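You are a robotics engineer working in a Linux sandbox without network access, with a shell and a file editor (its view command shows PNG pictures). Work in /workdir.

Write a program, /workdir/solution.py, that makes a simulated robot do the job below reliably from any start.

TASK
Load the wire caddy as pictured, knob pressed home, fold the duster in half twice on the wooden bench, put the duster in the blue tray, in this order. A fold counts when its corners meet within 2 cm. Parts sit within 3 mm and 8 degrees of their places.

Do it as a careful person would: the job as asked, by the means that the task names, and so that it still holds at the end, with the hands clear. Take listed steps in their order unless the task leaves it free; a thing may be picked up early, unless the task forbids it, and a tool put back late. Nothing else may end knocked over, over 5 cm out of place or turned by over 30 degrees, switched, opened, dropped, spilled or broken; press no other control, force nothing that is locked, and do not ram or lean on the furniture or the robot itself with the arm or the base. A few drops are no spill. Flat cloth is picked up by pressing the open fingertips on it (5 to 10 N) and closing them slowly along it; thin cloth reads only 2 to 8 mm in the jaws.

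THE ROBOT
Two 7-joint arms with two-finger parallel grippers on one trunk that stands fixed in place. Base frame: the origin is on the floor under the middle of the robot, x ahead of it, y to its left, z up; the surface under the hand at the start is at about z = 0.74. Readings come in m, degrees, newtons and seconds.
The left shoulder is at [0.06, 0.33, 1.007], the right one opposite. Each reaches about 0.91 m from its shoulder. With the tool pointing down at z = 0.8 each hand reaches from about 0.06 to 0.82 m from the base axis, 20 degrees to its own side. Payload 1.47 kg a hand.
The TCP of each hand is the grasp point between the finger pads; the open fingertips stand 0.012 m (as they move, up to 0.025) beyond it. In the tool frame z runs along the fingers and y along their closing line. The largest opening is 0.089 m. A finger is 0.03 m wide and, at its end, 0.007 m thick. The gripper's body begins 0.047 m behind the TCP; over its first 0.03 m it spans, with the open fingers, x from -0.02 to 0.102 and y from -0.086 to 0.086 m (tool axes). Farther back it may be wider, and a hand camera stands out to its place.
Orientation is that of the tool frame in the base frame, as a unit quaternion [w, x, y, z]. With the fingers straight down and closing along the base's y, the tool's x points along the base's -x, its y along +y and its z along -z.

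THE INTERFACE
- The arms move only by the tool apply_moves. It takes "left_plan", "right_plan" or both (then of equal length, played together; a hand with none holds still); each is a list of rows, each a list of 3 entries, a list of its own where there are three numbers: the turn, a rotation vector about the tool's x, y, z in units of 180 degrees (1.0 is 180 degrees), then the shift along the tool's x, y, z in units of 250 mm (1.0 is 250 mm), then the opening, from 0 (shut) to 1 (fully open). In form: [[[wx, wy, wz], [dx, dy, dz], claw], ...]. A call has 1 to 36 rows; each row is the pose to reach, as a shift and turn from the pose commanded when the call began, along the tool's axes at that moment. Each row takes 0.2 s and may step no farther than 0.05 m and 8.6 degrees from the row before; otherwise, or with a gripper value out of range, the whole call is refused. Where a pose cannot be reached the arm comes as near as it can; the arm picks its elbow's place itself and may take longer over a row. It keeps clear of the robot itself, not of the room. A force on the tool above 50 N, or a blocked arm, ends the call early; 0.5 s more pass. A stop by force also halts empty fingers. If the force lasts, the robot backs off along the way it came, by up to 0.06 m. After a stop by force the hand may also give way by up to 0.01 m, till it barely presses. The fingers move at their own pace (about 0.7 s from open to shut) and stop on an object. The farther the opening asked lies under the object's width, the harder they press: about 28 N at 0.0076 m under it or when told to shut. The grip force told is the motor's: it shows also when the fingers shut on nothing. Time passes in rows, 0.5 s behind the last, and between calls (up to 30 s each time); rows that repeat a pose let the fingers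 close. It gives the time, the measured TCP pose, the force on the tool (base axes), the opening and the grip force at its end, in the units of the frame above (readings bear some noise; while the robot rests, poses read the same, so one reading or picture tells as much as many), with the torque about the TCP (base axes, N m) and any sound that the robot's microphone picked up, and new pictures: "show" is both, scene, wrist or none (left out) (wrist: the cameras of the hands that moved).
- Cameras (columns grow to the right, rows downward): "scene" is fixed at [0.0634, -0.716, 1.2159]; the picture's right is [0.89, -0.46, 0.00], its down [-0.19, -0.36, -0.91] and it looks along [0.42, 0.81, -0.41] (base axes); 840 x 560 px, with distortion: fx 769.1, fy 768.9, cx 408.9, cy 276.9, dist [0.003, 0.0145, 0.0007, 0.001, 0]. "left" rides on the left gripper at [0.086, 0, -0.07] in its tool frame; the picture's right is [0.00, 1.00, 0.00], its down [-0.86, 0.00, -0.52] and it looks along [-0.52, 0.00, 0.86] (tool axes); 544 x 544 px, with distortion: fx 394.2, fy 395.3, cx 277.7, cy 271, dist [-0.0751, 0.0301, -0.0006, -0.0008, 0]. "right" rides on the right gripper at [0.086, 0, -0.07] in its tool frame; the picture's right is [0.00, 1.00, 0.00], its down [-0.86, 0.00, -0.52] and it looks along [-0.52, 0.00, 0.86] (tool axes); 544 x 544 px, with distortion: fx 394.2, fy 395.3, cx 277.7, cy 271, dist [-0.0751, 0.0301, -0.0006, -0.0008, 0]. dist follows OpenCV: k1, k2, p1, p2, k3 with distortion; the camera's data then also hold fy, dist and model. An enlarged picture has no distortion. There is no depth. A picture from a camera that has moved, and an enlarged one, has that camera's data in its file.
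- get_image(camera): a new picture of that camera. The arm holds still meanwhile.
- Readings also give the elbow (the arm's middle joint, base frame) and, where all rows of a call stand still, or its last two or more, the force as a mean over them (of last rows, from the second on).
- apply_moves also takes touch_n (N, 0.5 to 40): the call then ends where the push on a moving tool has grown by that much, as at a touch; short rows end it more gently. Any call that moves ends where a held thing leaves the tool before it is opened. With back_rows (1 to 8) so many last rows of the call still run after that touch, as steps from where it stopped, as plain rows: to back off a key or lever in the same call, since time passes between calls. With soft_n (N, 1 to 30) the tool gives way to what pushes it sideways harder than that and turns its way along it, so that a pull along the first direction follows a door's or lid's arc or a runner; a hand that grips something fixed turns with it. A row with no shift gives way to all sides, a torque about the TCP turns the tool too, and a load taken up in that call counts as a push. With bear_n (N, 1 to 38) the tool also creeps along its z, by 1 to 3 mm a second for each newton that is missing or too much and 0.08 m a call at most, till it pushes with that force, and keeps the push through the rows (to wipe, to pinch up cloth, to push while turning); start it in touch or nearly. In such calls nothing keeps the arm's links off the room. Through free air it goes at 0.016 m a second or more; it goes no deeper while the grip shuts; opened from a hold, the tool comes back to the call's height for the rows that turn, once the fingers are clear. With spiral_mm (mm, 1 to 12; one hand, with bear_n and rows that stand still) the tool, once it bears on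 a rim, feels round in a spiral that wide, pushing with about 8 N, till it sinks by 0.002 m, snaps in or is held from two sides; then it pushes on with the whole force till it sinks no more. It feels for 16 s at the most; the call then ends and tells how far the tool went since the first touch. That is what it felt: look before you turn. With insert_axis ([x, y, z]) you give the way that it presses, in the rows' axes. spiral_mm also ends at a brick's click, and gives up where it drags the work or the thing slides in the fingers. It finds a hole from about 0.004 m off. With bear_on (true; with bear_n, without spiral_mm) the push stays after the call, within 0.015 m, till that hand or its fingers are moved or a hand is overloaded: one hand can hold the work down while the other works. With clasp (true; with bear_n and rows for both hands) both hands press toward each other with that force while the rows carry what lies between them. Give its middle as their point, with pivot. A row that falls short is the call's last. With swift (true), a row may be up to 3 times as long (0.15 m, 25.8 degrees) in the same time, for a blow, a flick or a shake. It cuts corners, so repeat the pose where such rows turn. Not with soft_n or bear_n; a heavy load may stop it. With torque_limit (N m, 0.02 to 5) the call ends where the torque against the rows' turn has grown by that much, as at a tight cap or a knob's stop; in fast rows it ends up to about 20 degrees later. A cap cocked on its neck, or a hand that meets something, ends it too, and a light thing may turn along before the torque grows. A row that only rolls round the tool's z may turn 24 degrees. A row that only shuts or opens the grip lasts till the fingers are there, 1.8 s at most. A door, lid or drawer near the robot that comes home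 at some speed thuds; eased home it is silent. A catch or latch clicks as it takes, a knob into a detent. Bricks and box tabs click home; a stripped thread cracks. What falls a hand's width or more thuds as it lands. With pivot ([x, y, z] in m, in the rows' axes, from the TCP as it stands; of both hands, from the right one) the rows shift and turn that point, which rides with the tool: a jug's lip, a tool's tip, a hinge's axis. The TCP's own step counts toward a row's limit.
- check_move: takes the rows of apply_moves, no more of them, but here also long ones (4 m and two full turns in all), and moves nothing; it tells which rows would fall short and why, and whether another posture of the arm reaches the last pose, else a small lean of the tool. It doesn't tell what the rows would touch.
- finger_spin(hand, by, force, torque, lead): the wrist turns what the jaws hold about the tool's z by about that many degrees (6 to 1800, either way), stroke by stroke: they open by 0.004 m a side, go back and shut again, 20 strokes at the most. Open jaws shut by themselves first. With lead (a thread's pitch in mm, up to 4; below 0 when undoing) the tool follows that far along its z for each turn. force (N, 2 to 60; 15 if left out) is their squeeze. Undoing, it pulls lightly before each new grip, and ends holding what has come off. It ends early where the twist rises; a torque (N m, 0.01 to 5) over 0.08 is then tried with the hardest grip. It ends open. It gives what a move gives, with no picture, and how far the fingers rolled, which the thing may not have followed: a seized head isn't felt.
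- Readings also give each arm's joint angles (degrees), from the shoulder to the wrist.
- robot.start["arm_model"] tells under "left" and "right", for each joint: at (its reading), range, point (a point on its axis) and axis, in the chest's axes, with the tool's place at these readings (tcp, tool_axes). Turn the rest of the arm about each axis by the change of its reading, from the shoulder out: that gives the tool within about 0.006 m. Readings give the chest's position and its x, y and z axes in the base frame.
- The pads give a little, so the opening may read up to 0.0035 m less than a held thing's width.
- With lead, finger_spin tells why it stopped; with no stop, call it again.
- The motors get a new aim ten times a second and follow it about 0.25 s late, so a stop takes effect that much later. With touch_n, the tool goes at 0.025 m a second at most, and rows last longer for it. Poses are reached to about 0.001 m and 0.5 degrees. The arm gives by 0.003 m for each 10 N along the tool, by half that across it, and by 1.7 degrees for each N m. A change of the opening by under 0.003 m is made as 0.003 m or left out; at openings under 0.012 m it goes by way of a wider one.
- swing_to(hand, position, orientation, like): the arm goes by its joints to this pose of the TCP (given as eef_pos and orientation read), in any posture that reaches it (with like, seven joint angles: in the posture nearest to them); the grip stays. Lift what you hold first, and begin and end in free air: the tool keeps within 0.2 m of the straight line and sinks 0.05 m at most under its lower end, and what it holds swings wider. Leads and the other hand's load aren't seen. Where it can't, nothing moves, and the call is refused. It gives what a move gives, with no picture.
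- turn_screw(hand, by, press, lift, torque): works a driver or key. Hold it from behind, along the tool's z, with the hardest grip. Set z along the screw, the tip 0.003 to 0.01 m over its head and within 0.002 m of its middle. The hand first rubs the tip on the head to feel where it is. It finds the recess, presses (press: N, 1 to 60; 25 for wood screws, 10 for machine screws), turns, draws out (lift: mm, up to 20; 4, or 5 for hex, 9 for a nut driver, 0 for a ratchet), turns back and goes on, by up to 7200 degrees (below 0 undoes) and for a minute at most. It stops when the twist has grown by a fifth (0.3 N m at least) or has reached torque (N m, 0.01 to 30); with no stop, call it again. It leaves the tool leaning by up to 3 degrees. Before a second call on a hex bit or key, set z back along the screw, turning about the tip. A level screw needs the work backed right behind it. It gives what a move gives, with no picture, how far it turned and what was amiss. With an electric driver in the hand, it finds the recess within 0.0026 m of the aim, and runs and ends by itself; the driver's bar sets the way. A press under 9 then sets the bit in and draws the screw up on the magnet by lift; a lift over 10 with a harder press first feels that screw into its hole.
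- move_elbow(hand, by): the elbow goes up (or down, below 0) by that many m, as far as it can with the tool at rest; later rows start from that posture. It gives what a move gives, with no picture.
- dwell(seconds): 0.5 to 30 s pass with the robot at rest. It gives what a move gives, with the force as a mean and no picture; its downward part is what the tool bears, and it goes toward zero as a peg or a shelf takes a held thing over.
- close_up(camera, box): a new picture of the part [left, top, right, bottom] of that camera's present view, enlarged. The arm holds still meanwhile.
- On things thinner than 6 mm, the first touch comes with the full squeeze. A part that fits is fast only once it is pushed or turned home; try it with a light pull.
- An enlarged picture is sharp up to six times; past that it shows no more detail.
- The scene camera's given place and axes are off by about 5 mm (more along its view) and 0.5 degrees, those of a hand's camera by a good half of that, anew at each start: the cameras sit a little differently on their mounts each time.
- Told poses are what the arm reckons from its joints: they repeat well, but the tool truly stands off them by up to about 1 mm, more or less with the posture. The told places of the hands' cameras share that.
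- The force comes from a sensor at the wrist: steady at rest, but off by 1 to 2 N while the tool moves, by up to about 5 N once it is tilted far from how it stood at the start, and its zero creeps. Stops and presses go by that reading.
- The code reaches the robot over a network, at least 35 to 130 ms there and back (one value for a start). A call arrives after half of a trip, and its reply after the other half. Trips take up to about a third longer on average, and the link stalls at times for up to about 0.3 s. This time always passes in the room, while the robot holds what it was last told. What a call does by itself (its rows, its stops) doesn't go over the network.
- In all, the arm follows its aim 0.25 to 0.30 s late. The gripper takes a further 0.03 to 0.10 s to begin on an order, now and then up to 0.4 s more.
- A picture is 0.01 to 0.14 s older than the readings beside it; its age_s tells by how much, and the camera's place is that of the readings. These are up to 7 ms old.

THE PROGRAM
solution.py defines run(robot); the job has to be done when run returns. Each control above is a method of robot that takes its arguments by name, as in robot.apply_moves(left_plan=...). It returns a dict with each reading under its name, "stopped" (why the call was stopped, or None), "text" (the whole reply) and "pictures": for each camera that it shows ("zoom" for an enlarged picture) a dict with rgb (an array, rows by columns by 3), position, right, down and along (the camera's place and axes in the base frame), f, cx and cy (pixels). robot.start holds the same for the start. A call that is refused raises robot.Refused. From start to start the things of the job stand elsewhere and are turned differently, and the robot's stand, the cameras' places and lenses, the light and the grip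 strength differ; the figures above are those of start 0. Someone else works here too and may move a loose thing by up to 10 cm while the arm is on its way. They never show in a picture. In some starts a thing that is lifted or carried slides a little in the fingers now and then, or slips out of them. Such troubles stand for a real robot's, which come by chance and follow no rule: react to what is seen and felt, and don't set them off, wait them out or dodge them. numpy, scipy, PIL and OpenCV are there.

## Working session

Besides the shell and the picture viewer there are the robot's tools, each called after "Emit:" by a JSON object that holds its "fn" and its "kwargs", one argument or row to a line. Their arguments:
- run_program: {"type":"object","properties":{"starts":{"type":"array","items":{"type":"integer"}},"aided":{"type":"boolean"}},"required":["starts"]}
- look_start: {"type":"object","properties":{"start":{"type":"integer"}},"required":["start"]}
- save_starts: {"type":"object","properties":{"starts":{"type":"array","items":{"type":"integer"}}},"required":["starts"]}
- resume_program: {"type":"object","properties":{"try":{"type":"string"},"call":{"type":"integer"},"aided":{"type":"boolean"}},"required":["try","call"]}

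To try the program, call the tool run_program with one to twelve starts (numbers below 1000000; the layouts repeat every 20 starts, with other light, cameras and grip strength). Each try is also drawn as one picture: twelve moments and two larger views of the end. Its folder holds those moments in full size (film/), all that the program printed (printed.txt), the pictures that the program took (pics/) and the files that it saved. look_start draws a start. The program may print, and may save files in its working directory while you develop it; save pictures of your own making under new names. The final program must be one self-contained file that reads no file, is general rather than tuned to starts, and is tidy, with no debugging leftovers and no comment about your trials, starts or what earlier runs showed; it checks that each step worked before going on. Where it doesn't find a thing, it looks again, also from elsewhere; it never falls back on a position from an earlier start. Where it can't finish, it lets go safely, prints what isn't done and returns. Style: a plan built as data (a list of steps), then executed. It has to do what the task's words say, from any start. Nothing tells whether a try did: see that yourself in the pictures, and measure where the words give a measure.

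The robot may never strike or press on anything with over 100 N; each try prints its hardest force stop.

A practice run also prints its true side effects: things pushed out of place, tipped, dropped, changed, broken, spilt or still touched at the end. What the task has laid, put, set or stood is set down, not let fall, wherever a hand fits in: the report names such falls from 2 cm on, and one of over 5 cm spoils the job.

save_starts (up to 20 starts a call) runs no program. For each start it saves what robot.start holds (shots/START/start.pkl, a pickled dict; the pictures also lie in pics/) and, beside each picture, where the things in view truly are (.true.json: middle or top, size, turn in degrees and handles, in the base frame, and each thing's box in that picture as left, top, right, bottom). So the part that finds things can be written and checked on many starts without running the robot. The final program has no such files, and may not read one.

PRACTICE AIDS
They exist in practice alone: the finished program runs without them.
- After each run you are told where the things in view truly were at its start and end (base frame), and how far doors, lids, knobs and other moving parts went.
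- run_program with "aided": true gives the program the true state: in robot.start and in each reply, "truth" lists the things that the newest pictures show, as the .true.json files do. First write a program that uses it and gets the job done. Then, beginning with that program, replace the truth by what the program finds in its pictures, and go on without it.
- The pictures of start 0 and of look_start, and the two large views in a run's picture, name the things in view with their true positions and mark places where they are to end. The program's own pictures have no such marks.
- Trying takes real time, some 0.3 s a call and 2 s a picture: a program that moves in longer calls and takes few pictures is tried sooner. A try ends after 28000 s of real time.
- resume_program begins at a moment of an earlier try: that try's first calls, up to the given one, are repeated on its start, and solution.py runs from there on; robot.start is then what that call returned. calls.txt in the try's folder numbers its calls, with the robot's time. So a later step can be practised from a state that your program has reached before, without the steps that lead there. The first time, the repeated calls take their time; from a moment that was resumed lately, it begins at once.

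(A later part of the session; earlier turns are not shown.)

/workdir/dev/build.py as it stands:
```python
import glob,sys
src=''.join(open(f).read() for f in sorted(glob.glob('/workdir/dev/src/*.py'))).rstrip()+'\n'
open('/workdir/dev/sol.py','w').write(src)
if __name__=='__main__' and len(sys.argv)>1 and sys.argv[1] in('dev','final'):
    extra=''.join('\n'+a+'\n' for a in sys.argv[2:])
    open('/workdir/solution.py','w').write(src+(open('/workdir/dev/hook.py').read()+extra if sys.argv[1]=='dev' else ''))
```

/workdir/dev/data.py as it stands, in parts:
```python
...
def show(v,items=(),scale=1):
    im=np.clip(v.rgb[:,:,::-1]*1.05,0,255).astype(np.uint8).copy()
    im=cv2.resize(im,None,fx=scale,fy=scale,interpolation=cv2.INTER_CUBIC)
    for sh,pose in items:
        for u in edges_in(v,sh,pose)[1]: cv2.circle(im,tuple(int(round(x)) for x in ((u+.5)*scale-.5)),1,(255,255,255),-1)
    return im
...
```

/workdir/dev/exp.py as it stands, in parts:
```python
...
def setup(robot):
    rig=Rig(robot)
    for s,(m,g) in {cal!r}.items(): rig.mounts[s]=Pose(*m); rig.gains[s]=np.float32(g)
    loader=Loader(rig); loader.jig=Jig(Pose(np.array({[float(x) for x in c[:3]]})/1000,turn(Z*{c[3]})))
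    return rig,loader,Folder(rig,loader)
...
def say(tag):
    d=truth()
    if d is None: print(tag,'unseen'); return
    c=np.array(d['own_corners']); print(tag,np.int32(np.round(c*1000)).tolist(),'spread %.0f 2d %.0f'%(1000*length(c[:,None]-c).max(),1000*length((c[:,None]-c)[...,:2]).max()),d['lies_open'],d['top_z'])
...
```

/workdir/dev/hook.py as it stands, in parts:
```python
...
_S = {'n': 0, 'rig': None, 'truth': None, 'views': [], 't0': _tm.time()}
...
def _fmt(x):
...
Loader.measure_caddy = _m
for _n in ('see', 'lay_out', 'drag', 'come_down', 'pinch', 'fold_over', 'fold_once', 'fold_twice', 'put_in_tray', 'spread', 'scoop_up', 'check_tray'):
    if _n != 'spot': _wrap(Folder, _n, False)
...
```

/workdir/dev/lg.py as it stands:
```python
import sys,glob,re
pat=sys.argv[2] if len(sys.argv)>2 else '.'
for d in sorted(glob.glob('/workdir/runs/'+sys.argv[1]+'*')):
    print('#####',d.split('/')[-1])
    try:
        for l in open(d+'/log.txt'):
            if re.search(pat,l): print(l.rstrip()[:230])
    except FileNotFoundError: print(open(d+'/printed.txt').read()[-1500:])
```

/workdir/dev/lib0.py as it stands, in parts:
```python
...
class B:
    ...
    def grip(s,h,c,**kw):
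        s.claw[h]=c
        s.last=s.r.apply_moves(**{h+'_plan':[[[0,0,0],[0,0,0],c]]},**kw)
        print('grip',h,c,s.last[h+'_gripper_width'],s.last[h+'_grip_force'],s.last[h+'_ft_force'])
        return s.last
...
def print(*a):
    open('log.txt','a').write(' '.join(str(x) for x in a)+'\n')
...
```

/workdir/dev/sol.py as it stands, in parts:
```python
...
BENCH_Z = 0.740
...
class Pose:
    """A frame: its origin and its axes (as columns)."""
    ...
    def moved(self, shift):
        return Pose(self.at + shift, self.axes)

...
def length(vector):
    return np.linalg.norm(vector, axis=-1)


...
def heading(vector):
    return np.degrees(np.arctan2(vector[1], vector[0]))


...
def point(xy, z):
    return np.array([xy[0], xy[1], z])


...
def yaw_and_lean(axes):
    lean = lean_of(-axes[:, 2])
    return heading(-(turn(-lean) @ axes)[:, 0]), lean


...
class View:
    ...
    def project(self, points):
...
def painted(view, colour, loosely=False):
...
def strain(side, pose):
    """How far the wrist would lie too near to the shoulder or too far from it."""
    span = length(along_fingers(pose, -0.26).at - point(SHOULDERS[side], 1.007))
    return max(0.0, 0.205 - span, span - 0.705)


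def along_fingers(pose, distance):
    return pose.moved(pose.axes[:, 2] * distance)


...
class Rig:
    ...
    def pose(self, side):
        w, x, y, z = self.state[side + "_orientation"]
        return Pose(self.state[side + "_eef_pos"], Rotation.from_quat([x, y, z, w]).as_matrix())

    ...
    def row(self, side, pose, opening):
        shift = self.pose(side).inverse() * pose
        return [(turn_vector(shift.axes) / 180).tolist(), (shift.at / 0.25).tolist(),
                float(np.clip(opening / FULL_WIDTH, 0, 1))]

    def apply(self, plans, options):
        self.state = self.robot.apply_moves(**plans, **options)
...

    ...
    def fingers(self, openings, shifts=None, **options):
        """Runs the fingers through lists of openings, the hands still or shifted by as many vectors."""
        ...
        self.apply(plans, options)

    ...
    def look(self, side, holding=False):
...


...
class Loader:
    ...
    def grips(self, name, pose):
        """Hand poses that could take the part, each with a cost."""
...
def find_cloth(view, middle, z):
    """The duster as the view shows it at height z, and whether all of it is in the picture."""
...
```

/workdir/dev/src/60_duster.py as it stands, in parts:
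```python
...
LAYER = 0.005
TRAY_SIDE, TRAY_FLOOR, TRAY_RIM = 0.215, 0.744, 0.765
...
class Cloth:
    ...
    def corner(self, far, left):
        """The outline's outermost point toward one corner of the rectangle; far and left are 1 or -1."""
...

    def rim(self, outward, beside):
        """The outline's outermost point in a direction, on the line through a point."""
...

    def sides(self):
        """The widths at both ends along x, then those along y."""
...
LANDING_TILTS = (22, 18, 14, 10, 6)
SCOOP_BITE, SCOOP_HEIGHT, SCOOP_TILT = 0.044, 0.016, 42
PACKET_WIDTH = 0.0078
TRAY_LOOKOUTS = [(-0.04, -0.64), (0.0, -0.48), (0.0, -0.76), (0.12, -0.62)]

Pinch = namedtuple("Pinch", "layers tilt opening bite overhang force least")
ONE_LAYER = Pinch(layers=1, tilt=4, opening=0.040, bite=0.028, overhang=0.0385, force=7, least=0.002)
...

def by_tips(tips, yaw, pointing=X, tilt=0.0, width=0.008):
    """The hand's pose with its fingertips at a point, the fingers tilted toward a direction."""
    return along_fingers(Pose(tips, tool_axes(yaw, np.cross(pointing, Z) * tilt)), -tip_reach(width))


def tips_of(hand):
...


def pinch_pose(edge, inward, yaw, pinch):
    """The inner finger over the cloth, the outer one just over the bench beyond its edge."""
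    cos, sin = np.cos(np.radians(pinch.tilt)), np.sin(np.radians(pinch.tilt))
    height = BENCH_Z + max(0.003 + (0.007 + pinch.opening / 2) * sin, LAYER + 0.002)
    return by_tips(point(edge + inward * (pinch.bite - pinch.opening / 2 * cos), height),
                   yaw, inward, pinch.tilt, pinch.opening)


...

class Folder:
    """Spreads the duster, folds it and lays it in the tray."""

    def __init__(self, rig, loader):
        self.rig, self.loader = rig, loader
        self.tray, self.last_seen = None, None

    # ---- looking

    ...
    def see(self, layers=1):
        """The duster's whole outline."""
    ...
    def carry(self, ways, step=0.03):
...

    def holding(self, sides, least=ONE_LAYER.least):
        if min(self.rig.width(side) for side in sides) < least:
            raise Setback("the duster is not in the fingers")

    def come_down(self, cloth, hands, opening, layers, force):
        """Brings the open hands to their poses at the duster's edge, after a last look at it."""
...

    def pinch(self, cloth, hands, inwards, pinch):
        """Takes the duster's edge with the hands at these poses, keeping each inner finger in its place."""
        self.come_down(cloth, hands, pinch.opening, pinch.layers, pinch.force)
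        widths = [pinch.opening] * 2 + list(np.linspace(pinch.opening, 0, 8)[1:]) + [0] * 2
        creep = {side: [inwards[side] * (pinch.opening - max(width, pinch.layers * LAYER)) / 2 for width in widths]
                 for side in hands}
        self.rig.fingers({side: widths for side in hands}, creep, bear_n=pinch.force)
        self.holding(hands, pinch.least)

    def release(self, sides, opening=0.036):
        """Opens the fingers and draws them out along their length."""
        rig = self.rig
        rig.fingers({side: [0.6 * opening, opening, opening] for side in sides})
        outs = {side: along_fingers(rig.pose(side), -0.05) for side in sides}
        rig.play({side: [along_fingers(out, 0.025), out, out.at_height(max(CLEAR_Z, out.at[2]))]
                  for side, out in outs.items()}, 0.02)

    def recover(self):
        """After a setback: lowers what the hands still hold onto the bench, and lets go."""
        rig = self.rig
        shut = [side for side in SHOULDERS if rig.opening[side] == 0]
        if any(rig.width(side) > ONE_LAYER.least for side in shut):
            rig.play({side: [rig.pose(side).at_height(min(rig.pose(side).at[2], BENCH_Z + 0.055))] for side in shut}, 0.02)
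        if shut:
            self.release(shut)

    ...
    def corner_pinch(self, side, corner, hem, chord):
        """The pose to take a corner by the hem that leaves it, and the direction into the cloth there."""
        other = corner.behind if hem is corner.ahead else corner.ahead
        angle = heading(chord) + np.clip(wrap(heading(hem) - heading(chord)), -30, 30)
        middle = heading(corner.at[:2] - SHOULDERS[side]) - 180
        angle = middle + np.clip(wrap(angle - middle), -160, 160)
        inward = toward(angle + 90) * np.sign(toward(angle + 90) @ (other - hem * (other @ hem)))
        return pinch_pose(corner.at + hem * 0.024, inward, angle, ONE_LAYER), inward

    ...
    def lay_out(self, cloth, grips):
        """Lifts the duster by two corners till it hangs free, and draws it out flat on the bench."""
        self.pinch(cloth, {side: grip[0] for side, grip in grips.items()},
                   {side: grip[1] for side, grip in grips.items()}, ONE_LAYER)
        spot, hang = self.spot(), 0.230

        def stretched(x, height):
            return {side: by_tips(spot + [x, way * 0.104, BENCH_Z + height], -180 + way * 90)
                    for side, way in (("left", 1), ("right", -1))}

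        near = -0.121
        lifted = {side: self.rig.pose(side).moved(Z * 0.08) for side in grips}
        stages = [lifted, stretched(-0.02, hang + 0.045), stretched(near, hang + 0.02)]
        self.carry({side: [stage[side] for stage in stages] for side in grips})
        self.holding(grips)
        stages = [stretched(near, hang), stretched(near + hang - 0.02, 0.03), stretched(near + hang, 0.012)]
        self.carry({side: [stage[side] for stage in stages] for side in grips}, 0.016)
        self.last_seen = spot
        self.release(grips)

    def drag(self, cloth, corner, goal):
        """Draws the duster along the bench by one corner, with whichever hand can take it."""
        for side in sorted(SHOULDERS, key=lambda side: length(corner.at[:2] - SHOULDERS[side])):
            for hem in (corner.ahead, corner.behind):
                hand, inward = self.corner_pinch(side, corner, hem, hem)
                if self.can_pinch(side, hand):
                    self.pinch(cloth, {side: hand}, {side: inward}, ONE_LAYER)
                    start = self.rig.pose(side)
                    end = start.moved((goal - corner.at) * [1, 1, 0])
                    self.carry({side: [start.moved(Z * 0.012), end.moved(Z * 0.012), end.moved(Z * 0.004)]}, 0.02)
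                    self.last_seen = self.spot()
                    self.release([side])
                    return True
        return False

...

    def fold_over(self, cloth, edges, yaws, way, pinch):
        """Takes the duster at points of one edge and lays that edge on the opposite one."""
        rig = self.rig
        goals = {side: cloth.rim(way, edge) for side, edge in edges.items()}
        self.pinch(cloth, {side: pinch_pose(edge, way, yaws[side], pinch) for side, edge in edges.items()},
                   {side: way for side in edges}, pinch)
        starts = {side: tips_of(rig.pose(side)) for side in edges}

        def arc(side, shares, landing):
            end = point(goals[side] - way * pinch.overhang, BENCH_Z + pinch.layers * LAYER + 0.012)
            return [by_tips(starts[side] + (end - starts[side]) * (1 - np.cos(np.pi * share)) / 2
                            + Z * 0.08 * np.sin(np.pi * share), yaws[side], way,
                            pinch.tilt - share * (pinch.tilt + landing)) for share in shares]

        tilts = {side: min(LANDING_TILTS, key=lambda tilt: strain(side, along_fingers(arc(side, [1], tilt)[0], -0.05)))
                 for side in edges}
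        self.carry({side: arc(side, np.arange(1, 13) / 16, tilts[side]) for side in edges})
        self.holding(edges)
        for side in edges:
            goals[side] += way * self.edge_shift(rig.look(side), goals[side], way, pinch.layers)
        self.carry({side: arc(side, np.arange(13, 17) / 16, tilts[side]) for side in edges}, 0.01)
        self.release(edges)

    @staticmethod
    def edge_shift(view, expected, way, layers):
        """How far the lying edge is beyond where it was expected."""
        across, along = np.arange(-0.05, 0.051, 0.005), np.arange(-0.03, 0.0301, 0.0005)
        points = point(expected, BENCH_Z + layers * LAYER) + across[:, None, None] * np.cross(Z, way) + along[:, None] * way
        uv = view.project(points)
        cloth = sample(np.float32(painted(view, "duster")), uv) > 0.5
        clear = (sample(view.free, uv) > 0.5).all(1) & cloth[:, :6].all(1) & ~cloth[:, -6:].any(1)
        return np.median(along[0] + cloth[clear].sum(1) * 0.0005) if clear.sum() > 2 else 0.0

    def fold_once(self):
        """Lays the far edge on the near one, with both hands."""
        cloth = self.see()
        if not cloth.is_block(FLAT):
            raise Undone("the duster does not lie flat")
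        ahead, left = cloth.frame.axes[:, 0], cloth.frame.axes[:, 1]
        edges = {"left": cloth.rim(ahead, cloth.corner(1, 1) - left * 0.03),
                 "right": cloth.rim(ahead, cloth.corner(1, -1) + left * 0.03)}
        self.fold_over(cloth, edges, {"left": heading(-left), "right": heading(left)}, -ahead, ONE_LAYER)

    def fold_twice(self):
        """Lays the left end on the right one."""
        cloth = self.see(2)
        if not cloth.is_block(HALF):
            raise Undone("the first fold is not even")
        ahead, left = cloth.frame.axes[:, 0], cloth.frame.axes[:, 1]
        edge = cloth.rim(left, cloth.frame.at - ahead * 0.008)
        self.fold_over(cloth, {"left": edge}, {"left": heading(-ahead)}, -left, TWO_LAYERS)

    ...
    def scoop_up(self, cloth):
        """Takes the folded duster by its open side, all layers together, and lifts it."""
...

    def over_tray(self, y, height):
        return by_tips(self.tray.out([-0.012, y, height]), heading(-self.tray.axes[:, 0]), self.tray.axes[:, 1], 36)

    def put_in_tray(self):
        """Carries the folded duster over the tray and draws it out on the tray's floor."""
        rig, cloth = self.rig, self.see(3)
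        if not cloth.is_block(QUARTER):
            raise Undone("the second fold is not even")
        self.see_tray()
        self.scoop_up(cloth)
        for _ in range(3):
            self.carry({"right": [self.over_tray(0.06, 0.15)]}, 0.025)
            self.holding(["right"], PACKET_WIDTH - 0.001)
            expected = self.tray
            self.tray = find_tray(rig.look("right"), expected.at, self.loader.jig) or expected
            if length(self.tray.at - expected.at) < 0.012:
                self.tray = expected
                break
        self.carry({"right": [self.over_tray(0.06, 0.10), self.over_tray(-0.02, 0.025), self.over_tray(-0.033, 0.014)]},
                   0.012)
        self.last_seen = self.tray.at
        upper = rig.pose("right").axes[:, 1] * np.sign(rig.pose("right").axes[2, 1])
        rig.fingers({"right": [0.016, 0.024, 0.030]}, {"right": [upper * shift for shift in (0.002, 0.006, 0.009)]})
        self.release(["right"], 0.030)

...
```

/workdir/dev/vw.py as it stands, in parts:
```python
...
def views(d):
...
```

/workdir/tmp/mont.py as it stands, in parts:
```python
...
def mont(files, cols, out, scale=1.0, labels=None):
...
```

View /workdir/tmp/a.png

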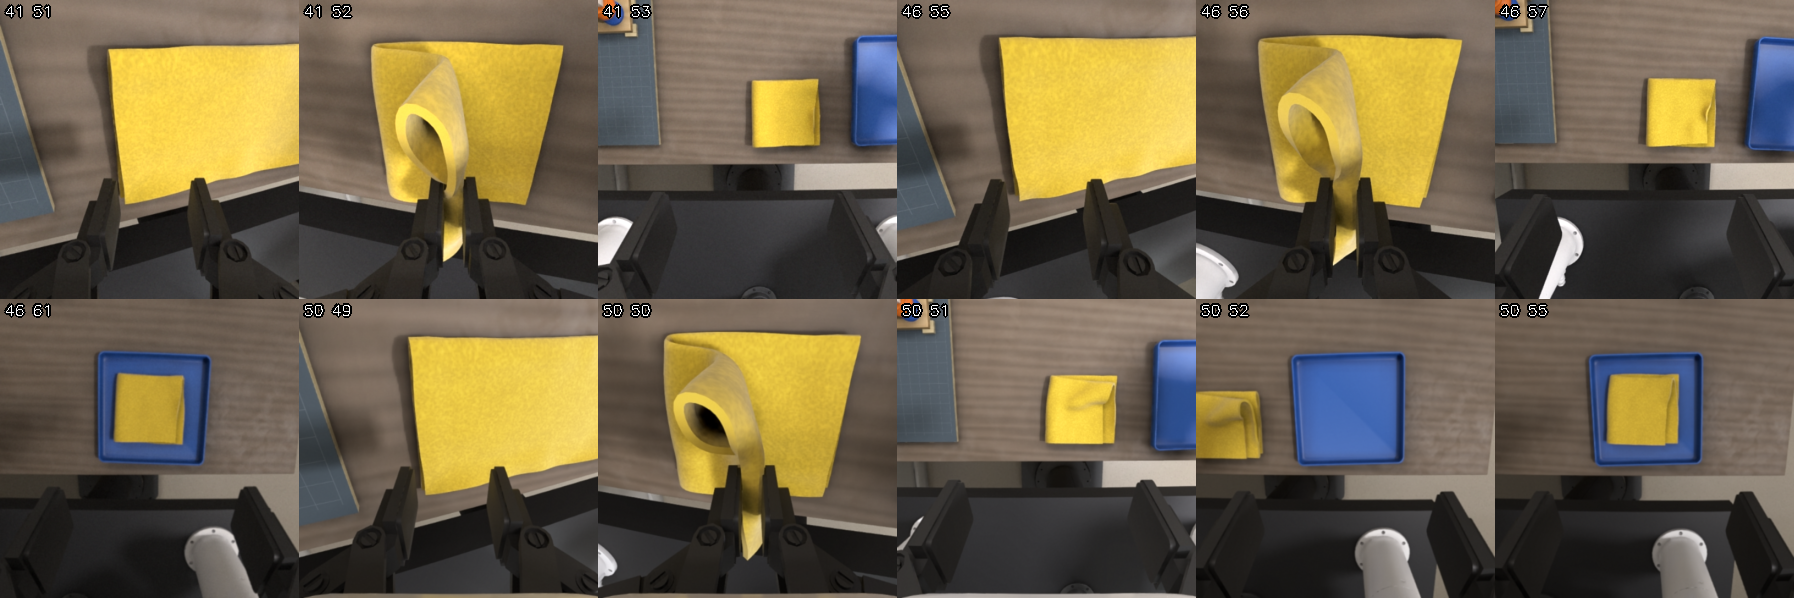

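```bash
cd /workdir/dev; python3 - <<'E'
s=open('src/60_duster.py').read()
def rep(a,b):
    global s
    assert a in s,a
    s=s.replace(a,b)
rep('''SCOOP_BITE, SCOOP_HEIGHT, SCOOP_TILT = 0.044, 0.016, 42
PACKET_WIDTH = 0.0078
''','''PINCH_OPENING, PINCH_BITE, PINCH_TILT, PINCH_FORCE, PINCH_WIDTH = 0.040, 0.028, 4, 7, 0.002
''')
rep(s[s.index('Pinch = namedtuple'):s.index('\n\ndef by_tips')],'''Scoop = namedtuple("Scoop", "layers height bite tilt least")
TWO_LAYERS = Scoop(layers=2, height=0.009, bite=0.032, tilt=28, least=0.0055)
FOUR_LAYERS = Scoop(layers=3, height=0.016, bite=0.044, tilt=42, least=0.0078)
''')
rep(s[s.index('def pinch_pose'):s.index('class Folder')],'''def pinch_pose(edge, inward, yaw):
    """The inner finger over a single layer of cloth, the outer one over the bench beyond its edge."""
    tips = point(edge + inward * (PINCH_BITE - PINCH_OPENING / 2), BENCH_Z + LAYER + 0.002)
    return by_tips(tips, yaw, inward, PINCH_TILT, PINCH_OPENING)


def scoop_stages(edge, inward, yaw, scoop):
    """Poses and openings by which one finger pins a stack while the other slides under its edge."""
    for width in np.linspace(scoop.bite + 0.010, scoop.height / np.sin(np.radians(scoop.tilt)) - 0.007, 11):
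        tilt = np.arcsin(scoop.height / (width + 0.007))
        tips = point(edge + inward * (scoop.bite - width / 2 * np.cos(tilt)), BENCH_Z + scoop.height - width / 2 * np.sin(tilt))
        yield by_tips(tips, yaw, inward, np.degrees(tilt), width), width


''')
rep('least=ONE_LAYER.least','least=PINCH_WIDTH')
rep('rig.width(side) > ONE_LAYER.least','rig.width(side) > PINCH_WIDTH')
rep(s[s.index('    def pinch(self'):s.index('    def release(')],'''    def pinch(self, cloth, grips):
        """Takes a single layer; each grip is a hand's pose and the direction into the cloth there."""
        self.come_down(cloth, {side: grip[0] for side, grip in grips.items()}, PINCH_OPENING, 1, PINCH_FORCE)
        widths = [PINCH_OPENING] * 2 + list(np.linspace(PINCH_OPENING, 0, 8)[1:]) + [0] * 2
        creep = {side: [inward * (PINCH_OPENING - max(width, LAYER)) / 2 for width in widths]
                 for side, (_, inward) in grips.items()}
        self.rig.fingers({side: widths for side in grips}, creep, bear_n=PINCH_FORCE)
        self.holding(grips)

    def scoop(self, cloth, side, inward, scoop):
        """Takes all layers of the folded duster together, near the middle of one end."""
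        rig, ahead = self.rig, cloth.frame.axes[:, 0]
        stages = list(scoop_stages(cloth.rim(-inward, cloth.frame.at - ahead * 0.012), inward, heading(-ahead), scoop))
        self.come_down(cloth, {side: stages[0][0]}, stages[0][1], scoop.layers, 12)
        rig.apply({side + "_plan": [rig.row(side, *stage) for stage in stages[1:]]}, {})
        rig.fingers({side: [0.004, 0, 0]})
        self.holding([side], scoop.least)

''')
rep('inward, angle, ONE_LAYER), inward','inward, angle), inward')
rep('''        self.pinch(cloth, {side: grip[0] for side, grip in grips.items()},
                   {side: grip[1] for side, grip in grips.items()}, ONE_LAYER)
''','''        self.pinch(cloth, grips)
''')
rep('self.pinch(cloth, {side: hand}, {side: inward}, ONE_LAYER)','self.pinch(cloth, {side: (hand, inward)})')
rep(s[s.index('    def fold_over'):s.index('    @staticmethod\n    def edge_shift')],'''    def fold_over(self, cloth, sides, way, layers, overhang):
        """Lays the held edge on the opposite one; it falls beyond the fingertips by the overhang."""
        rig = self.rig
        starts = {side: rig.pose(side) for side in sides}
        goals = {side: cloth.rim(way, tips_of(start)) for side, start in starts.items()}

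        def arc(side, shares, landing):
            start, (yaw, lean) = tips_of(starts[side]), yaw_and_lean(starts[side].axes)
            end = point(goals[side] - way * overhang, BENCH_Z + layers * LAYER + 0.012)
            return [by_tips(start + (end - start) * (1 - np.cos(np.pi * share)) / 2 + Z * 0.08 * np.sin(np.pi * share),
                            yaw, way, (1 - share) * length(lean) - share * landing) for share in shares]

        tilts = {side: min(LANDING_TILTS, key=lambda tilt: strain(side, along_fingers(arc(side, [1], tilt)[0], -0.05)))
                 for side in sides}
        self.carry({side: arc(side, np.arange(1, 13) / 16, tilts[side]) for side in sides})
        self.holding(sides)
        for side in sides:
            goals[side] += way * self.edge_shift(rig.look(side), goals[side], way, layers)
        self.carry({side: arc(side, np.arange(13, 17) / 16, tilts[side]) for side in sides}, 0.01)
        self.release(sides)

''')
rep(s[s.index('        edges = {"left": cloth.rim(ahead'):s.index('    def fold_twice')],'''        self.pinch(cloth, {side: (pinch_pose(cloth.rim(ahead, cloth.corner(1, way) - left * way * 0.03), -ahead,
                                             heading(-way * left)), -ahead) for side, way in (("left", 1), ("right", -1))})
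        self.fold_over(cloth, ("left", "right"), -ahead, 1, 0.042)

''')
rep(s[s.index('        ahead, left = cloth.frame.axes[:, 0], cloth.frame.axes[:, 1]\n        edge = cloth.rim(left'):s.index('    def over_tray')],'''        self.scoop(cloth, "left", -cloth.frame.axes[:, 1], TWO_LAYERS)
        self.fold_over(cloth, ("left",), -cloth.frame.axes[:, 1], 2, 0.024)

    # ---- putting away

''')
rep('''        self.scoop_up(cloth)
''','''        self.scoop(cloth, "right", cloth.frame.axes[:, 1], FOUR_LAYERS)
        self.carry({"right": [rig.pose("right").moved(rise) for rise in ([0, 0.03, 0.07], [0, 0.04, 0.14])]}, 0.025)
''')
rep('PACKET_WIDTH - 0.001','FOUR_LAYERS.least - 0.001')
open('src/60_duster.py','w').write(s)
h=open('hook.py').read().replace("'scoop_up'","'scoop'"); open('hook.py','w').write(h)
E
cat > x_f2.py <<'E'
def run(robot):
    rig,l,f=setup(robot); f.tray=Pose([.5086,-.215,TRAY_FLOOR]); f.last_seen=np.array([.40,.11,0]); _S['cloth']=1
    hold=Folder.holding
    def h(self,sides,least=0.002):
        rig.look(sides[0]); say('w%.1f'%(rig.width(sides[0])*1000))
    Folder.holding=h
    f.fold_twice(); c=f.see(3); say('end'); print(_fmt(c))
E
python3 exp.py 012_start22 x_f2.py
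```

```text
(no output)
```

Emit:
{"fn": "resume_program", "kwargs": {
  "try": "012_start22",
  "call": 54,
  "aided": true
}}

```text
start 22: the program ran to its end; ended at 134 s after 17 calls; force stops 0; side effects: none; picture: runs/015_start22/film.png
truly, at the start (base frame, m): wire reel middle [0.493, 0.552, 0.763], turned 86.0 degrees; wire reel middle [0.492, 0.314, 0.763], turned -177.0 degrees; wire reel middle [0.428, 0.529, 0.763], turned -90.0 degrees; wire reel middle [0.508, 0.445, 0.763], turned -90.0 degrees; wire reel middle [0.383, 0.305, 0.76], turned 54.0 degrees; wire reel middle [0.433, 0.409, 0.763], turned 26.0 degrees; top bar middle [0.569, 0.467, 0.758], turned -90.0 degrees; knob middle [0.564, 0.361, 0.759], turned -54.0 degrees; duster middle [0.56, 0.151, 0.758], its own corners [[0.5, 0.165, 0.743], [0.542, 0.083, 0.743], [0.653, 0.069, 0.743], [0.581, 0.3, 0.746]], 44% lying open; wooden bench top [0.745, 0.165, 0.74], turned -90.0 degrees; blue tray top [0.508, -0.215, 0.744], turned -90.0 degrees; wire caddy board middle [0.54, 0.445, 0.748], turned -90.0 degrees; wire caddy middle [0.645, 0.445, 0.793], turned -90.0 degrees; red plug middle [0.619, 0.626, 0.746], turned -1.0 degrees; red plug middle [0.661, 0.626, 0.746], turned -179.0 degrees; black plug middle [0.694, 0.626, 0.746], turned -1.0 degrees
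truly, at the end (base frame, m): wire reel middle [0.493, 0.552, 0.763], turned 86.0 degrees; wire reel middle [0.492, 0.314, 0.763], turned -177.0 degrees; wire reel middle [0.428, 0.529, 0.763], turned -90.0 degrees; wire reel middle [0.508, 0.445, 0.763], turned -90.0 degrees; wire reel middle [0.383, 0.305, 0.76], turned 54.0 degrees; wire reel middle [0.433, 0.409, 0.763], turned 26.0 degrees; top bar middle [0.569, 0.467, 0.758], turned -90.0 degrees; knob middle [0.564, 0.361, 0.759], turned -54.0 degrees; duster middle [0.422, 0.036, 0.753], its own corners [[0.361, -0.028, 0.761], [0.362, -0.018, 0.743], [0.356, -0.015, 0.748], [0.358, -0.041, 0.754]], 28% lying open; wooden bench top [0.745, 0.165, 0.74], turned -90.0 degrees; blue tray middle [0.508, -0.215, 0.752], turned -90.0 degrees
w8.0 [[375, 242, 743], [364, -23, 743], [357, -20, 751], [370, 240, 761]] spread 265 2d 265 0.5 0.763
w7.2 [[378, 57, 822], [364, -23, 743], [357, -20, 751], [373, 44, 839]] spread 117 2d 81 0.27 0.839
end [[361, -28, 761], [362, -18, 743], [356, -15, 748], [358, -41, 754]] spread 27 2d 26 0.28 0.771
Cloth (422.5 30.9 0.0 h-0.9 l0.0,0.0) size [138. 147.] sides [136. 136. 139. 146.] area 0.0193 cr 0.000
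```

```bash
cd /workdir/dev; python3 lg.py 015 'fg|mv' | cut -c1-140; python3 vw.py 015_start22 0.55
```

```text
##### 015_start22
 112.2    mv l <344.9 110.5 1095.5 y-180 l-0.4,-21.7> F[0.2, 0.5, -0.2] w88.8
 115.6    mv l <409.8 239.2 829.3 y-180 l-10.4,0.4> F[0.2, 0.3, 0.3] w42.4
 116.8    mv l <410.5 237.7 793.0 y-180 l-10.7,0.1> F[0.3, 0.4, 0.3] w42.4
 118.5    mv l <410.6 237.9 769.2 y-180 l-10.4,-0.5> F[0.0, 0.6, 0.4] w42.4 {'touch_n': 12}
 122.5    fg l <411.3 229.6 769.0 y-180 l-28.0,-0.1> F[0.3, 0.5, 0.5] w8.0
 125.8    mv l <411.8 27.2 840.8 y-180 l9.8,-0.1> F[0.0, 0.8, 0.3] w7.2
 128.3    mv l <411.5 -10.3 785.2 y-180 l21.9,0.3> F[-0.1, -0.2, 1.3] w7.2
 129.9    fg l <412.5 -10.1 784.9 y-180 l21.9,0.4> F[-0.1, 0.3, 0.3] w36.4
 132.2    mv l <412.2 -28.1 899.3 y180 l21.8,0.3> F[-0.1, 0.4, -0.1] w36.4
 134.2    mv l <367.0 110.6 1096.6 y-180 l0.3,-21.6> F[-0.1, 0.3, 0.1] w88.8
```

View /workdir/tmp/a.png

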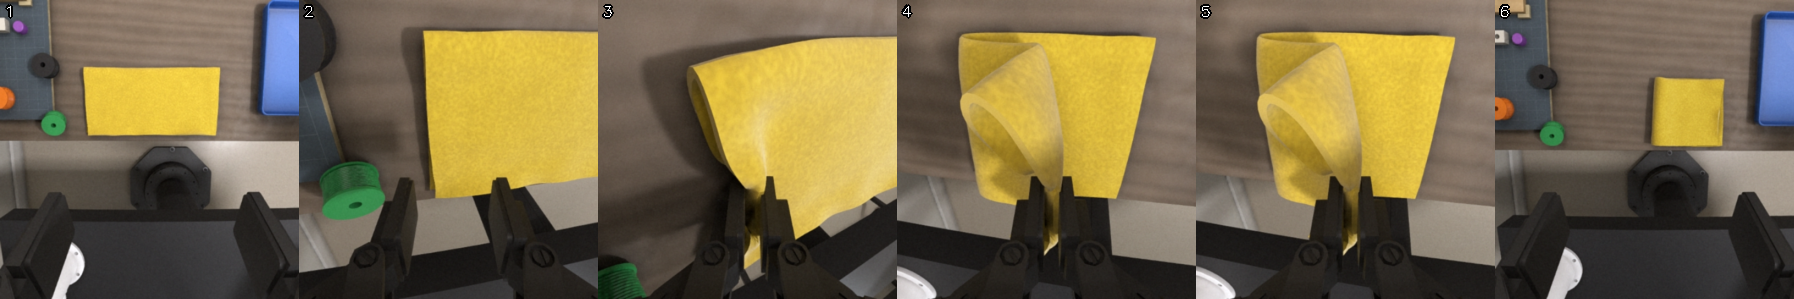

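```bash
cd /workdir/dev; sed -i 's/, 2, 0.024)/, 2, 0.036)/' src/60_duster.py; python3 lg.py 014_start44 | sed -n '/STEP duster spread/,/FAILED/p' | cut -c1-175 | tail -16;  python3 lg.py 014_start47 | sed -n '/STEP duster spread/,/FAILED/p' | grep -v "TRUE\|shows_in" | cut -c1-220 | tail -22
```

```text
 332.1 === STEP duster spread flat real 714
 336.3    mv r <330.5 -469.5 1020.4 y170 l0.2,0.2> F[0.0, -0.1, -0.7] w39.5
 339.8    mv l <457.0 12.0 1096.0 y-180 l0.0,-21.3> F[0.2, -0.7, -0.2] w88.5
 339.8   V52 left TRUE [[454, 66, 743], [479, -33, 743], [539, -119, 743], [591, 135, 757]] 0.42 0.8
 339.8 see -> Cloth (508.6 32.9 0.0 h-31.7 l0.0,0.0) size [178. 234.] sides [103. 115. 190. 128.] area 0.0248 cr 0.100
 339.8 is_block Cloth (508.6 32.9 0.0 h-31.7 l0.0,0.0) size [178. 234.] sides [103. 115. 190. 128.] area 0.0248 cr 0.100 [0.269 0.269] -> False
 339.8   V53 left TRUE [[454, 66, 743], [479, -33, 743], [539, -119, 743], [591, 135, 757]] 0.42 0.8
 339.8 see -> Cloth (512.1 11.9 0.0 h0.0 l0.0,0.0) size [167. 260.] sides [141.  57. 217. 160.] area 0.0316 cr 0.101
 339.8 is_block Cloth (512.1 11.9 0.0 h0.0 l0.0,0.0) size [167. 260.] sides [141.  57. 217. 160.] area 0.0316 cr 0.101 [0.269 0.269] -> False
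 345.1    mv r <546.2 -93.7 831.4 y65 l1.6,3.2> F[-0.3, 0.0, -0.4] w39.5 l <586.1 115.2 830.0 y-90 l0.2,4.2> F[0.0, 0.2, 0.2] w40.0
 345.1   V54 right TRUE [[454, 66, 743], [479, -33, 743], [539, -119, 743], [591, 135, 757]] 0.42 0.8
 345.1 shows_in V54 -> True
 345.1   V55 left TRUE [[454, 66, 743], [479, -33, 743], [539, -119, 743], [591, 135, 757]] 0.42 0.8
 345.1 shows_in V55 -> False
 345.1 !! come_down SETBACK the duster is no longer where it was
 345.1 !! FAILED Setback('the duster is no longer where it was')
 359.1      OFF right <446.9 4.9 1015.0 y90 l0.0,0.0> [37.8 7.3 3.4 101 -0.4 72.4 131.4]
 359.1      OFF left <446.9 212.9 1015.0 y-90 l0.0,0.0> [-59.2 -36.6 61 122.6 31.9 79.2 79.8]
 364.2    mv r <676.2 4.7 777.6 y90 l-0.2,-0.0> F[-0.2, -0.3, 0.3] w7.2 l <676.4 212.8 776.4 y-90 l0.2,0.2> F[-0.1, 0.2, 0.0] w4.0
 366.3    fg r <676.0 4.5 777.1 y90 l-0.2,0.1> F[0.1, -0.1, 0.0] w36.0 l <676.7 212.3 776.6 y-90 l0.2,0.1> F[0.1, 0.2, -0.1] w36.0
 368.7    mv r <676.4 4.7 899.7 y90 l-0.2,-0.0> F[-0.1, -0.3, 0.2] w36.0 l <677.3 212.8 900.1 y-90 l0.2,0.1> F[0.2, 0.2, -0.2] w36.0
 368.7 lay_out -> None
 374.0    mv r <330.4 -469.6 1019.6 y170 l0.4,0.2> F[-0.2, 0.0, -0.1] w36.0
 377.0    mv l <512.9 109.5 1096.9 y-180 l-0.1,-21.2> F[-0.2, 0.1, -1.3] w88.8
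 377.0 see -> Cloth (568.0 110.3 0.0 h-0.1 l0.0,0.0) size [274. 273.] sides [271. 268. 265. 272.] area 0.0724 cr 0.000
 377.0 is_block Cloth (568.0 110.3 0.0 h-0.1 l0.0,0.0) size [274. 273.] sides [271. 268. 265. 272.] area 0.0724 cr 0.000 [0.269 0.269] -> True
 377.0 spread -> None
 377.0 === STEP duster folded once real 962
 377.0 see -> Cloth (568.2 110.4 0.0 h-0.3 l0.0,0.0) size [273. 273.] sides [270. 268. 265. 272.] area 0.0724 cr 0.000
 377.0 is_block Cloth (568.2 110.4 0.0 h-0.3 l0.0,0.0) size [273. 273.] sides [270. 268. 265. 272.] area 0.0724 cr 0.000 [0.269 0.269] -> True
 382.5    mv l <698.2 209.4 899.5 y-90 l-0.1,4.0> F[0.2, 0.1, 0.2] w40.0 r <676.9 -13.5 906.1 y94 l0.0,3.4> F[-0.1, -0.1, 0.2] w40.0   right hand out of reach, approached as f:row 15 (row 15: the arm is stretched; short 
 382.5      OFF left <698.6 210.4 830.9 y-90 l0.0,4.0> [-140.6 -56.8 122.7 61.5 44.7 86.1 80.7]
 382.5      OFF right <695.6 10.4 830.9 y90 l0.0,4.0> [27.3 64.1 -2.8 27.5 4 91.6 112.2]
 384.0    mv l <698.5 209.7 876.4 y-90 l-0.1,4.0> F[0.0, 0.2, 0.1] w40.0 r <678.4 -9.5 888.7 y93 l-0.2,3.6> F[0.2, 0.0, 0.0] w40.0   right hand out of reach, approached as f:row 1 (row 1: the arm is stretched; short by 0
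 384.0      OFF left <698.6 210.4 830.9 y-90 l0.0,4.0> [-139.9 -58 123.2 63.9 45.6 83.4 79.9]
 384.0      OFF right <695.6 10.4 830.9 y90 l0.0,4.0> [27.4 67 -2.6 24.9 3.8 91.5 113.6]
 384.0 !! come_down SETBACK the left hand does not reach the duster
 384.0 !! FAILED Setback('the left hand does not reach the duster')
```

```bash
cd /workdir/dev; cat > t8.py <<'E'
from vw import *
V=views('014_start44'); ims=[]
c=find_cloth(V[53],np.array([.51,.01]),.745)[0]
for n in (52,53,54,55):
    im=show(V[n]); im[painted(V[n],'duster')]=im[painted(V[n],'duster')]*[1,.8,.8]
    for u in V[n].project(c.outline+Z*.745): cv2.circle(im,tuple(np.int32(u)),1,(255,0,0),-1)
    ims.append(im)
mont(ims,4,'/workdir/tmp/a.png',0.75)
E
python3 t8.py; python3 lg.py 014_start43 | sed -n '/STEP yellow/,/FAILED/p' | cut -c1-150 | sed -n '8,22p'; python3 lg.py 014_start46 | sed -n '/STEP red/,/FAILED/p' | cut -c1-190| head -9;
```

```text
 100.4    fg l <508.7 395.2 780.2 y-90 l0.0,-0.2> F[-0.2, 0.1, 0.1] w41.6
 102.2    mv l <508.4 395.0 889.7 y-90 l0.0,-0.2> F[0.1, 0.2, -0.6] w41.6
 102.2 take yellow reel -> <-0.0 -0.0 15.8 y-90 l0.3,-0.2>
 103.8    mv l <645.5 461.4 883.2 y-90 l0.0,-0.2> F[-0.1, 0.2, -0.3] w41.6
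 103.8 measure_hold yellow reel -> <-0.3 -0.0 15.7 y-90 l0.0,-0.2>
 106.7    mv l <645.1 461.0 859.1 y-90 l0.3,-0.0> F[0.1, 0.2, -0.2] w41.6
 109.6    mv l <645.6 461.4 815.9 y-90 l0.3,-0.0> F[0.1, 0.0, 0.3] w41.6 {'touch_n': 7} stopped in row 10 (left hand): the force on the tool changed b
 109.6 lower_onto yellow reel -> True
 111.4    fg l <645.5 461.4 815.8 y-90 l0.3,-0.0> F[0.0, -0.1, 0.0] w57.6
 112.8    mv l <645.1 461.2 890.4 y-90 l0.3,-0.0> F[-0.1, 0.2, 0.0] w57.6
 112.8 put_on yellow reel -> True
 113.6    mv l <645.2 461.3 889.7 y-90 l-0.1,-0.1> F[0.0, 0.0, -0.1] w88.8
 113.6 seen_at yellow reel -> (645.3 462.0 801.2 h89.9 l0.3,0.2)
 113.6 !! load SETBACK the yellow reel does not sit on its post
 115.2    fg l <645.2 461.5 889.7 y-90 l-0.1,-0.1> F[0.0, 0.1, -0.1] w88.8
  15.0 === STEP red reel at the red end real 43
  15.0 best_grip red reel -> <407.4 530.3 778.2 y-90 l0.0,0.0>
  17.3    mv l <407.2 530.7 832.5 y-90 l-0.2,0.0> F[0.2, -0.1, 0.2] w88.8
  17.3 find red V6 (407.5 530.0 764.0 h-0.1 l-0.2,0.1) err [-0.5  1.   1. ] tilt 0 r0.90
  17.3 best_grip red reel -> <407.5 530.0 779.2 y-90 l0.0,0.0>
  19.1    mv l <407.7 529.0 811.5 y-90 l-0.1,-0.1> F[0.1, 0.2, 0.1] w58.0
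  20.7    mv l <408.1 529.8 796.5 y-90 l-0.2,-0.0> F[0.1, 0.4, 1.0] w58.0 {'touch_n': 5} stopped in row 5 (left hand): the force on the tool changed by as much as was asked; the c
  20.7 !! take SETBACK the fingers met something beside the red reel
  22.4    fg l <407.8 529.6 796.3 y-90 l-0.1,0.1> F[0.1, -0.1, -0.1] w71.5
```

View /workdir/tmp/a.png

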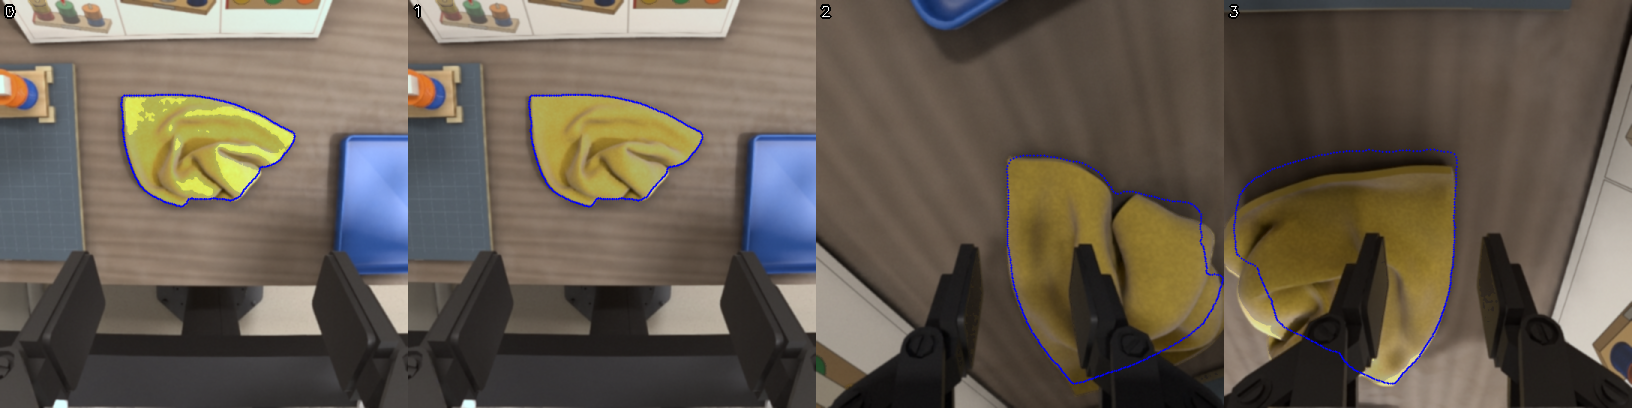

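```bash
cd /workdir/dev; python3 lg.py 014_start46 | sed -n '/FAILED/,$p' | grep "find red" | head -2 | cut -c1-150; python3 lg.py 014_start41 | sed -n '/STEP knob on/,/STEP knob pressed/p' | grep -v "find [rbygow]" | cut -c1-140 | head -32; python3 lg.py 014_start45 | sed -n '/STEP knob on/,/STEP knob pressed/p' | grep "knob" | cut -c1-140 | head -12;  python3 lg.py 014_start43 | sed -n '/STEP knob on/,/STEP knob pressed/p' | grep "knob" | cut -c1-140 | head -22
```

```text
  25.6 find red V7 (373.0 507.3 763.0 h0.0 l-0.3,2.0) err [-0.   1.3  0. ] tilt 0 r0.91
  31.6 find red V8 (373.4 507.2 764.1 h-0.1 l-0.2,0.1) err [0.4 1.2 1.1] tilt 0 r0.90
 240.9 === STEP knob on the middle post real 552
 240.9 best_grip knob -> <364.2 492.6 770.9 y92 l15.0,0.5>
 246.9    mv l <363.8 478.3 825.1 y92 l14.9,0.8> F[0.3, -0.1, 0.0] w88.9
 246.9 find purple V30 (364.2 488.1 750.2 h1.9 l81.3,2.3) err [-0.8 -0.9  0.2] tilt 90 r0.51
 246.9 best_grip knob -> <364.1 490.8 771.1 y92 l15.0,0.4>
 248.7    mv l <364.4 484.1 795.0 y92 l15.0,0.5> F[0.0, -0.1, -0.2] w34.3
 250.5    mv l <364.8 488.7 778.2 y92 l15.0,0.5> F[-0.2, -0.3, 1.2] w34.3 {'touch_n': 5} stopped in row 5 (left hand): the force on the tool
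 250.5 !! take SETBACK the fingers met something beside the knob
 252.3    fg l <365.4 489.2 778.1 y92 l15.1,0.6> F[0.1, -0.2, -0.3] w48.1
 254.2    mv l <365.1 481.1 890.2 y92 l15.0,0.5> F[0.1, -0.2, -0.4] w48.1
 254.2 !! FAILED Setback('the fingers met something beside the knob')
 254.2 === STEP knob on the middle post real 572
 259.4    mv l <419.8 350.8 1068.3 y-90 l23.4,0.0> F[0.3, -0.4, 0.0] w88.9
 259.4 find purple V31 (364.5 488.4 751.9 h-1.7 l4.0,7.1) err [-0.5 -0.6  1.9] tilt 90 r0.57
 259.4 best_grip knob -> <367.0 494.0 772.2 y-90 l4.0,7.1>
 262.8    mv l <373.6 490.7 826.2 y-90 l3.9,7.3> F[0.0, -0.3, -0.1] w88.9
 262.8 find purple V32 (364.8 489.4 750.0 h2.0 l-89.9,-3.2) err [-0.2  0.4 -0. ] tilt 90 r0.60
 262.8 best_grip knob -> <364.5 497.4 769.5 y-88 l0.0,0.0>
 264.9    mv l <364.7 497.2 794.5 y-88 l0.2,-0.1> F[0.2, -0.2, -0.3] w34.1
 266.8    mv l <364.4 496.8 769.5 y-88 l0.2,-0.1> F[0.2, -0.3, -0.2] w34.1 {'touch_n': 5}
 269.1    fg l <364.9 497.1 769.5 y-88 l-0.2,-0.0> F[0.1, -0.2, -0.1] w19.2
 271.1    mv l <364.2 496.9 890.2 y-88 l-0.2,-0.0> F[0.0, -0.3, -0.5] w19.2
 271.1 take knob -> <-7.7 -0.0 19.5 y-91 l0.1,-89.8>
 271.1 reaches  left <439.2 334.8 890.0 y-135 l46.0,-46.0> <439.2 334.8 778.1 y-135 l46.0,-46.0> -> True
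 275.8    mv l <439.2 335.3 799.6 y-135 l45.5,-46.1> F[0.7, -0.4, -0.4] w19.2
 278.0    mv l <438.4 335.0 778.4 y-135 l46.0,-46.3> F[0.2, -0.5, 0.8] w19.2 {'touch_n': 3} stopped in row 7 (left hand): the force on the t
 279.6    fg l <438.6 334.9 778.4 y-135 l46.2,-46.0> F[0.4, -0.4, 0.1] w33.5
 281.5    mv l <419.6 315.5 889.4 y-135 l46.0,-46.0> F[0.1, 0.2, 0.0] w33.5
 281.5 set_down knob -> None
 281.5 best_grip knob -> <448.7 345.3 779.5 y-90 l0.0,0.0>
 284.6    mv l <449.5 345.4 835.6 y-90 l-0.2,-0.0> F[0.5, -0.1, -0.1] w88.9
 284.6 find purple V33 (445.2 341.0 759.7 h-1.0 l0.1,0.1) err [ 0.2 -0.   0.7] tilt 0 r0.70
 207.6 === STEP knob on the middle post real 490
 207.6 best_grip knob -> <532.8 154.4 773.5 y-90 l-25.7,-6.8>
 210.3 !! take SETBACK the knob is no longer where it was
 213.8 !! FAILED Setback('the knob is no longer where it was')
 213.8 === STEP knob on the middle post real 499
 215.8 best_grip knob -> <535.2 153.6 772.0 y-90 l-21.6,-0.1>
 219.4 best_grip knob -> <534.2 165.3 778.8 y-90 l0.0,0.0>
 221.5 best_grip knob -> <533.5 156.6 772.8 y-90 l-28.0,-4.0>
 224.8 best_grip knob -> <534.1 143.9 768.7 y-90 l0.0,0.0>
 228.7 best_grip knob -> <533.6 157.5 779.0 y-75 l0.0,0.0>
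 236.2 take knob -> <-0.3 -0.0 19.8 y-73 l0.3,-1.4>
 237.9 measure_hold knob -> <-10.6 -0.1 31.8 y-73 l0.7,0.4>
 271.1 === STEP knob on the middle post real 578
 271.1 best_grip knob -> <383.7 433.5 779.4 y-90 l0.0,0.0>
 273.7 best_grip knob -> <387.2 439.1 779.9 y-179 l0.0,0.0>
 278.1 best_grip knob -> <387.7 433.1 779.1 y-90 l0.0,0.0>
 282.6 best_grip knob -> <385.7 438.9 779.9 y-180 l0.0,0.0>
 286.9 best_grip knob -> <387.0 433.2 778.5 y-90 l0.0,0.0>
 296.7 take knob -> <0.2 0.0 19.3 y-89 l-1.3,0.8>
 298.7 measure_hold knob -> <1.6 -0.4 19.6 y-89 l-0.7,14.9>
 308.4 set_down knob -> None
 308.4 put_on knob -> False
 308.4 best_grip knob -> <519.5 395.0 779.5 y-90 l0.0,0.0>
 310.0 best_grip knob -> <515.3 388.0 781.3 y-0 l0.0,0.0>
 314.3 best_grip knob -> <515.1 387.1 781.3 y0 l0.0,0.0>
 321.4 take knob -> <-4.0 -0.0 20.0 y10 l0.3,-89.4>
 333.5 set_down knob -> None
 333.5 best_grip knob -> <549.6 395.2 779.5 y-90 l0.0,0.0>
 336.6 best_grip knob -> <545.0 391.5 780.1 y-90 l0.0,0.0>
 344.3 take knob -> <0.4 -0.0 19.9 y-94 l0.1,0.5>
 345.7 measure_hold knob -> <-0.3 -0.1 20.6 y-94 l0.3,1.0>
 350.9 lower_onto knob -> True
 353.7 put_on knob -> True
 354.5 seen_at knob -> (646.3 394.8 836.1 h89.9 l0.8,0.2)
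```

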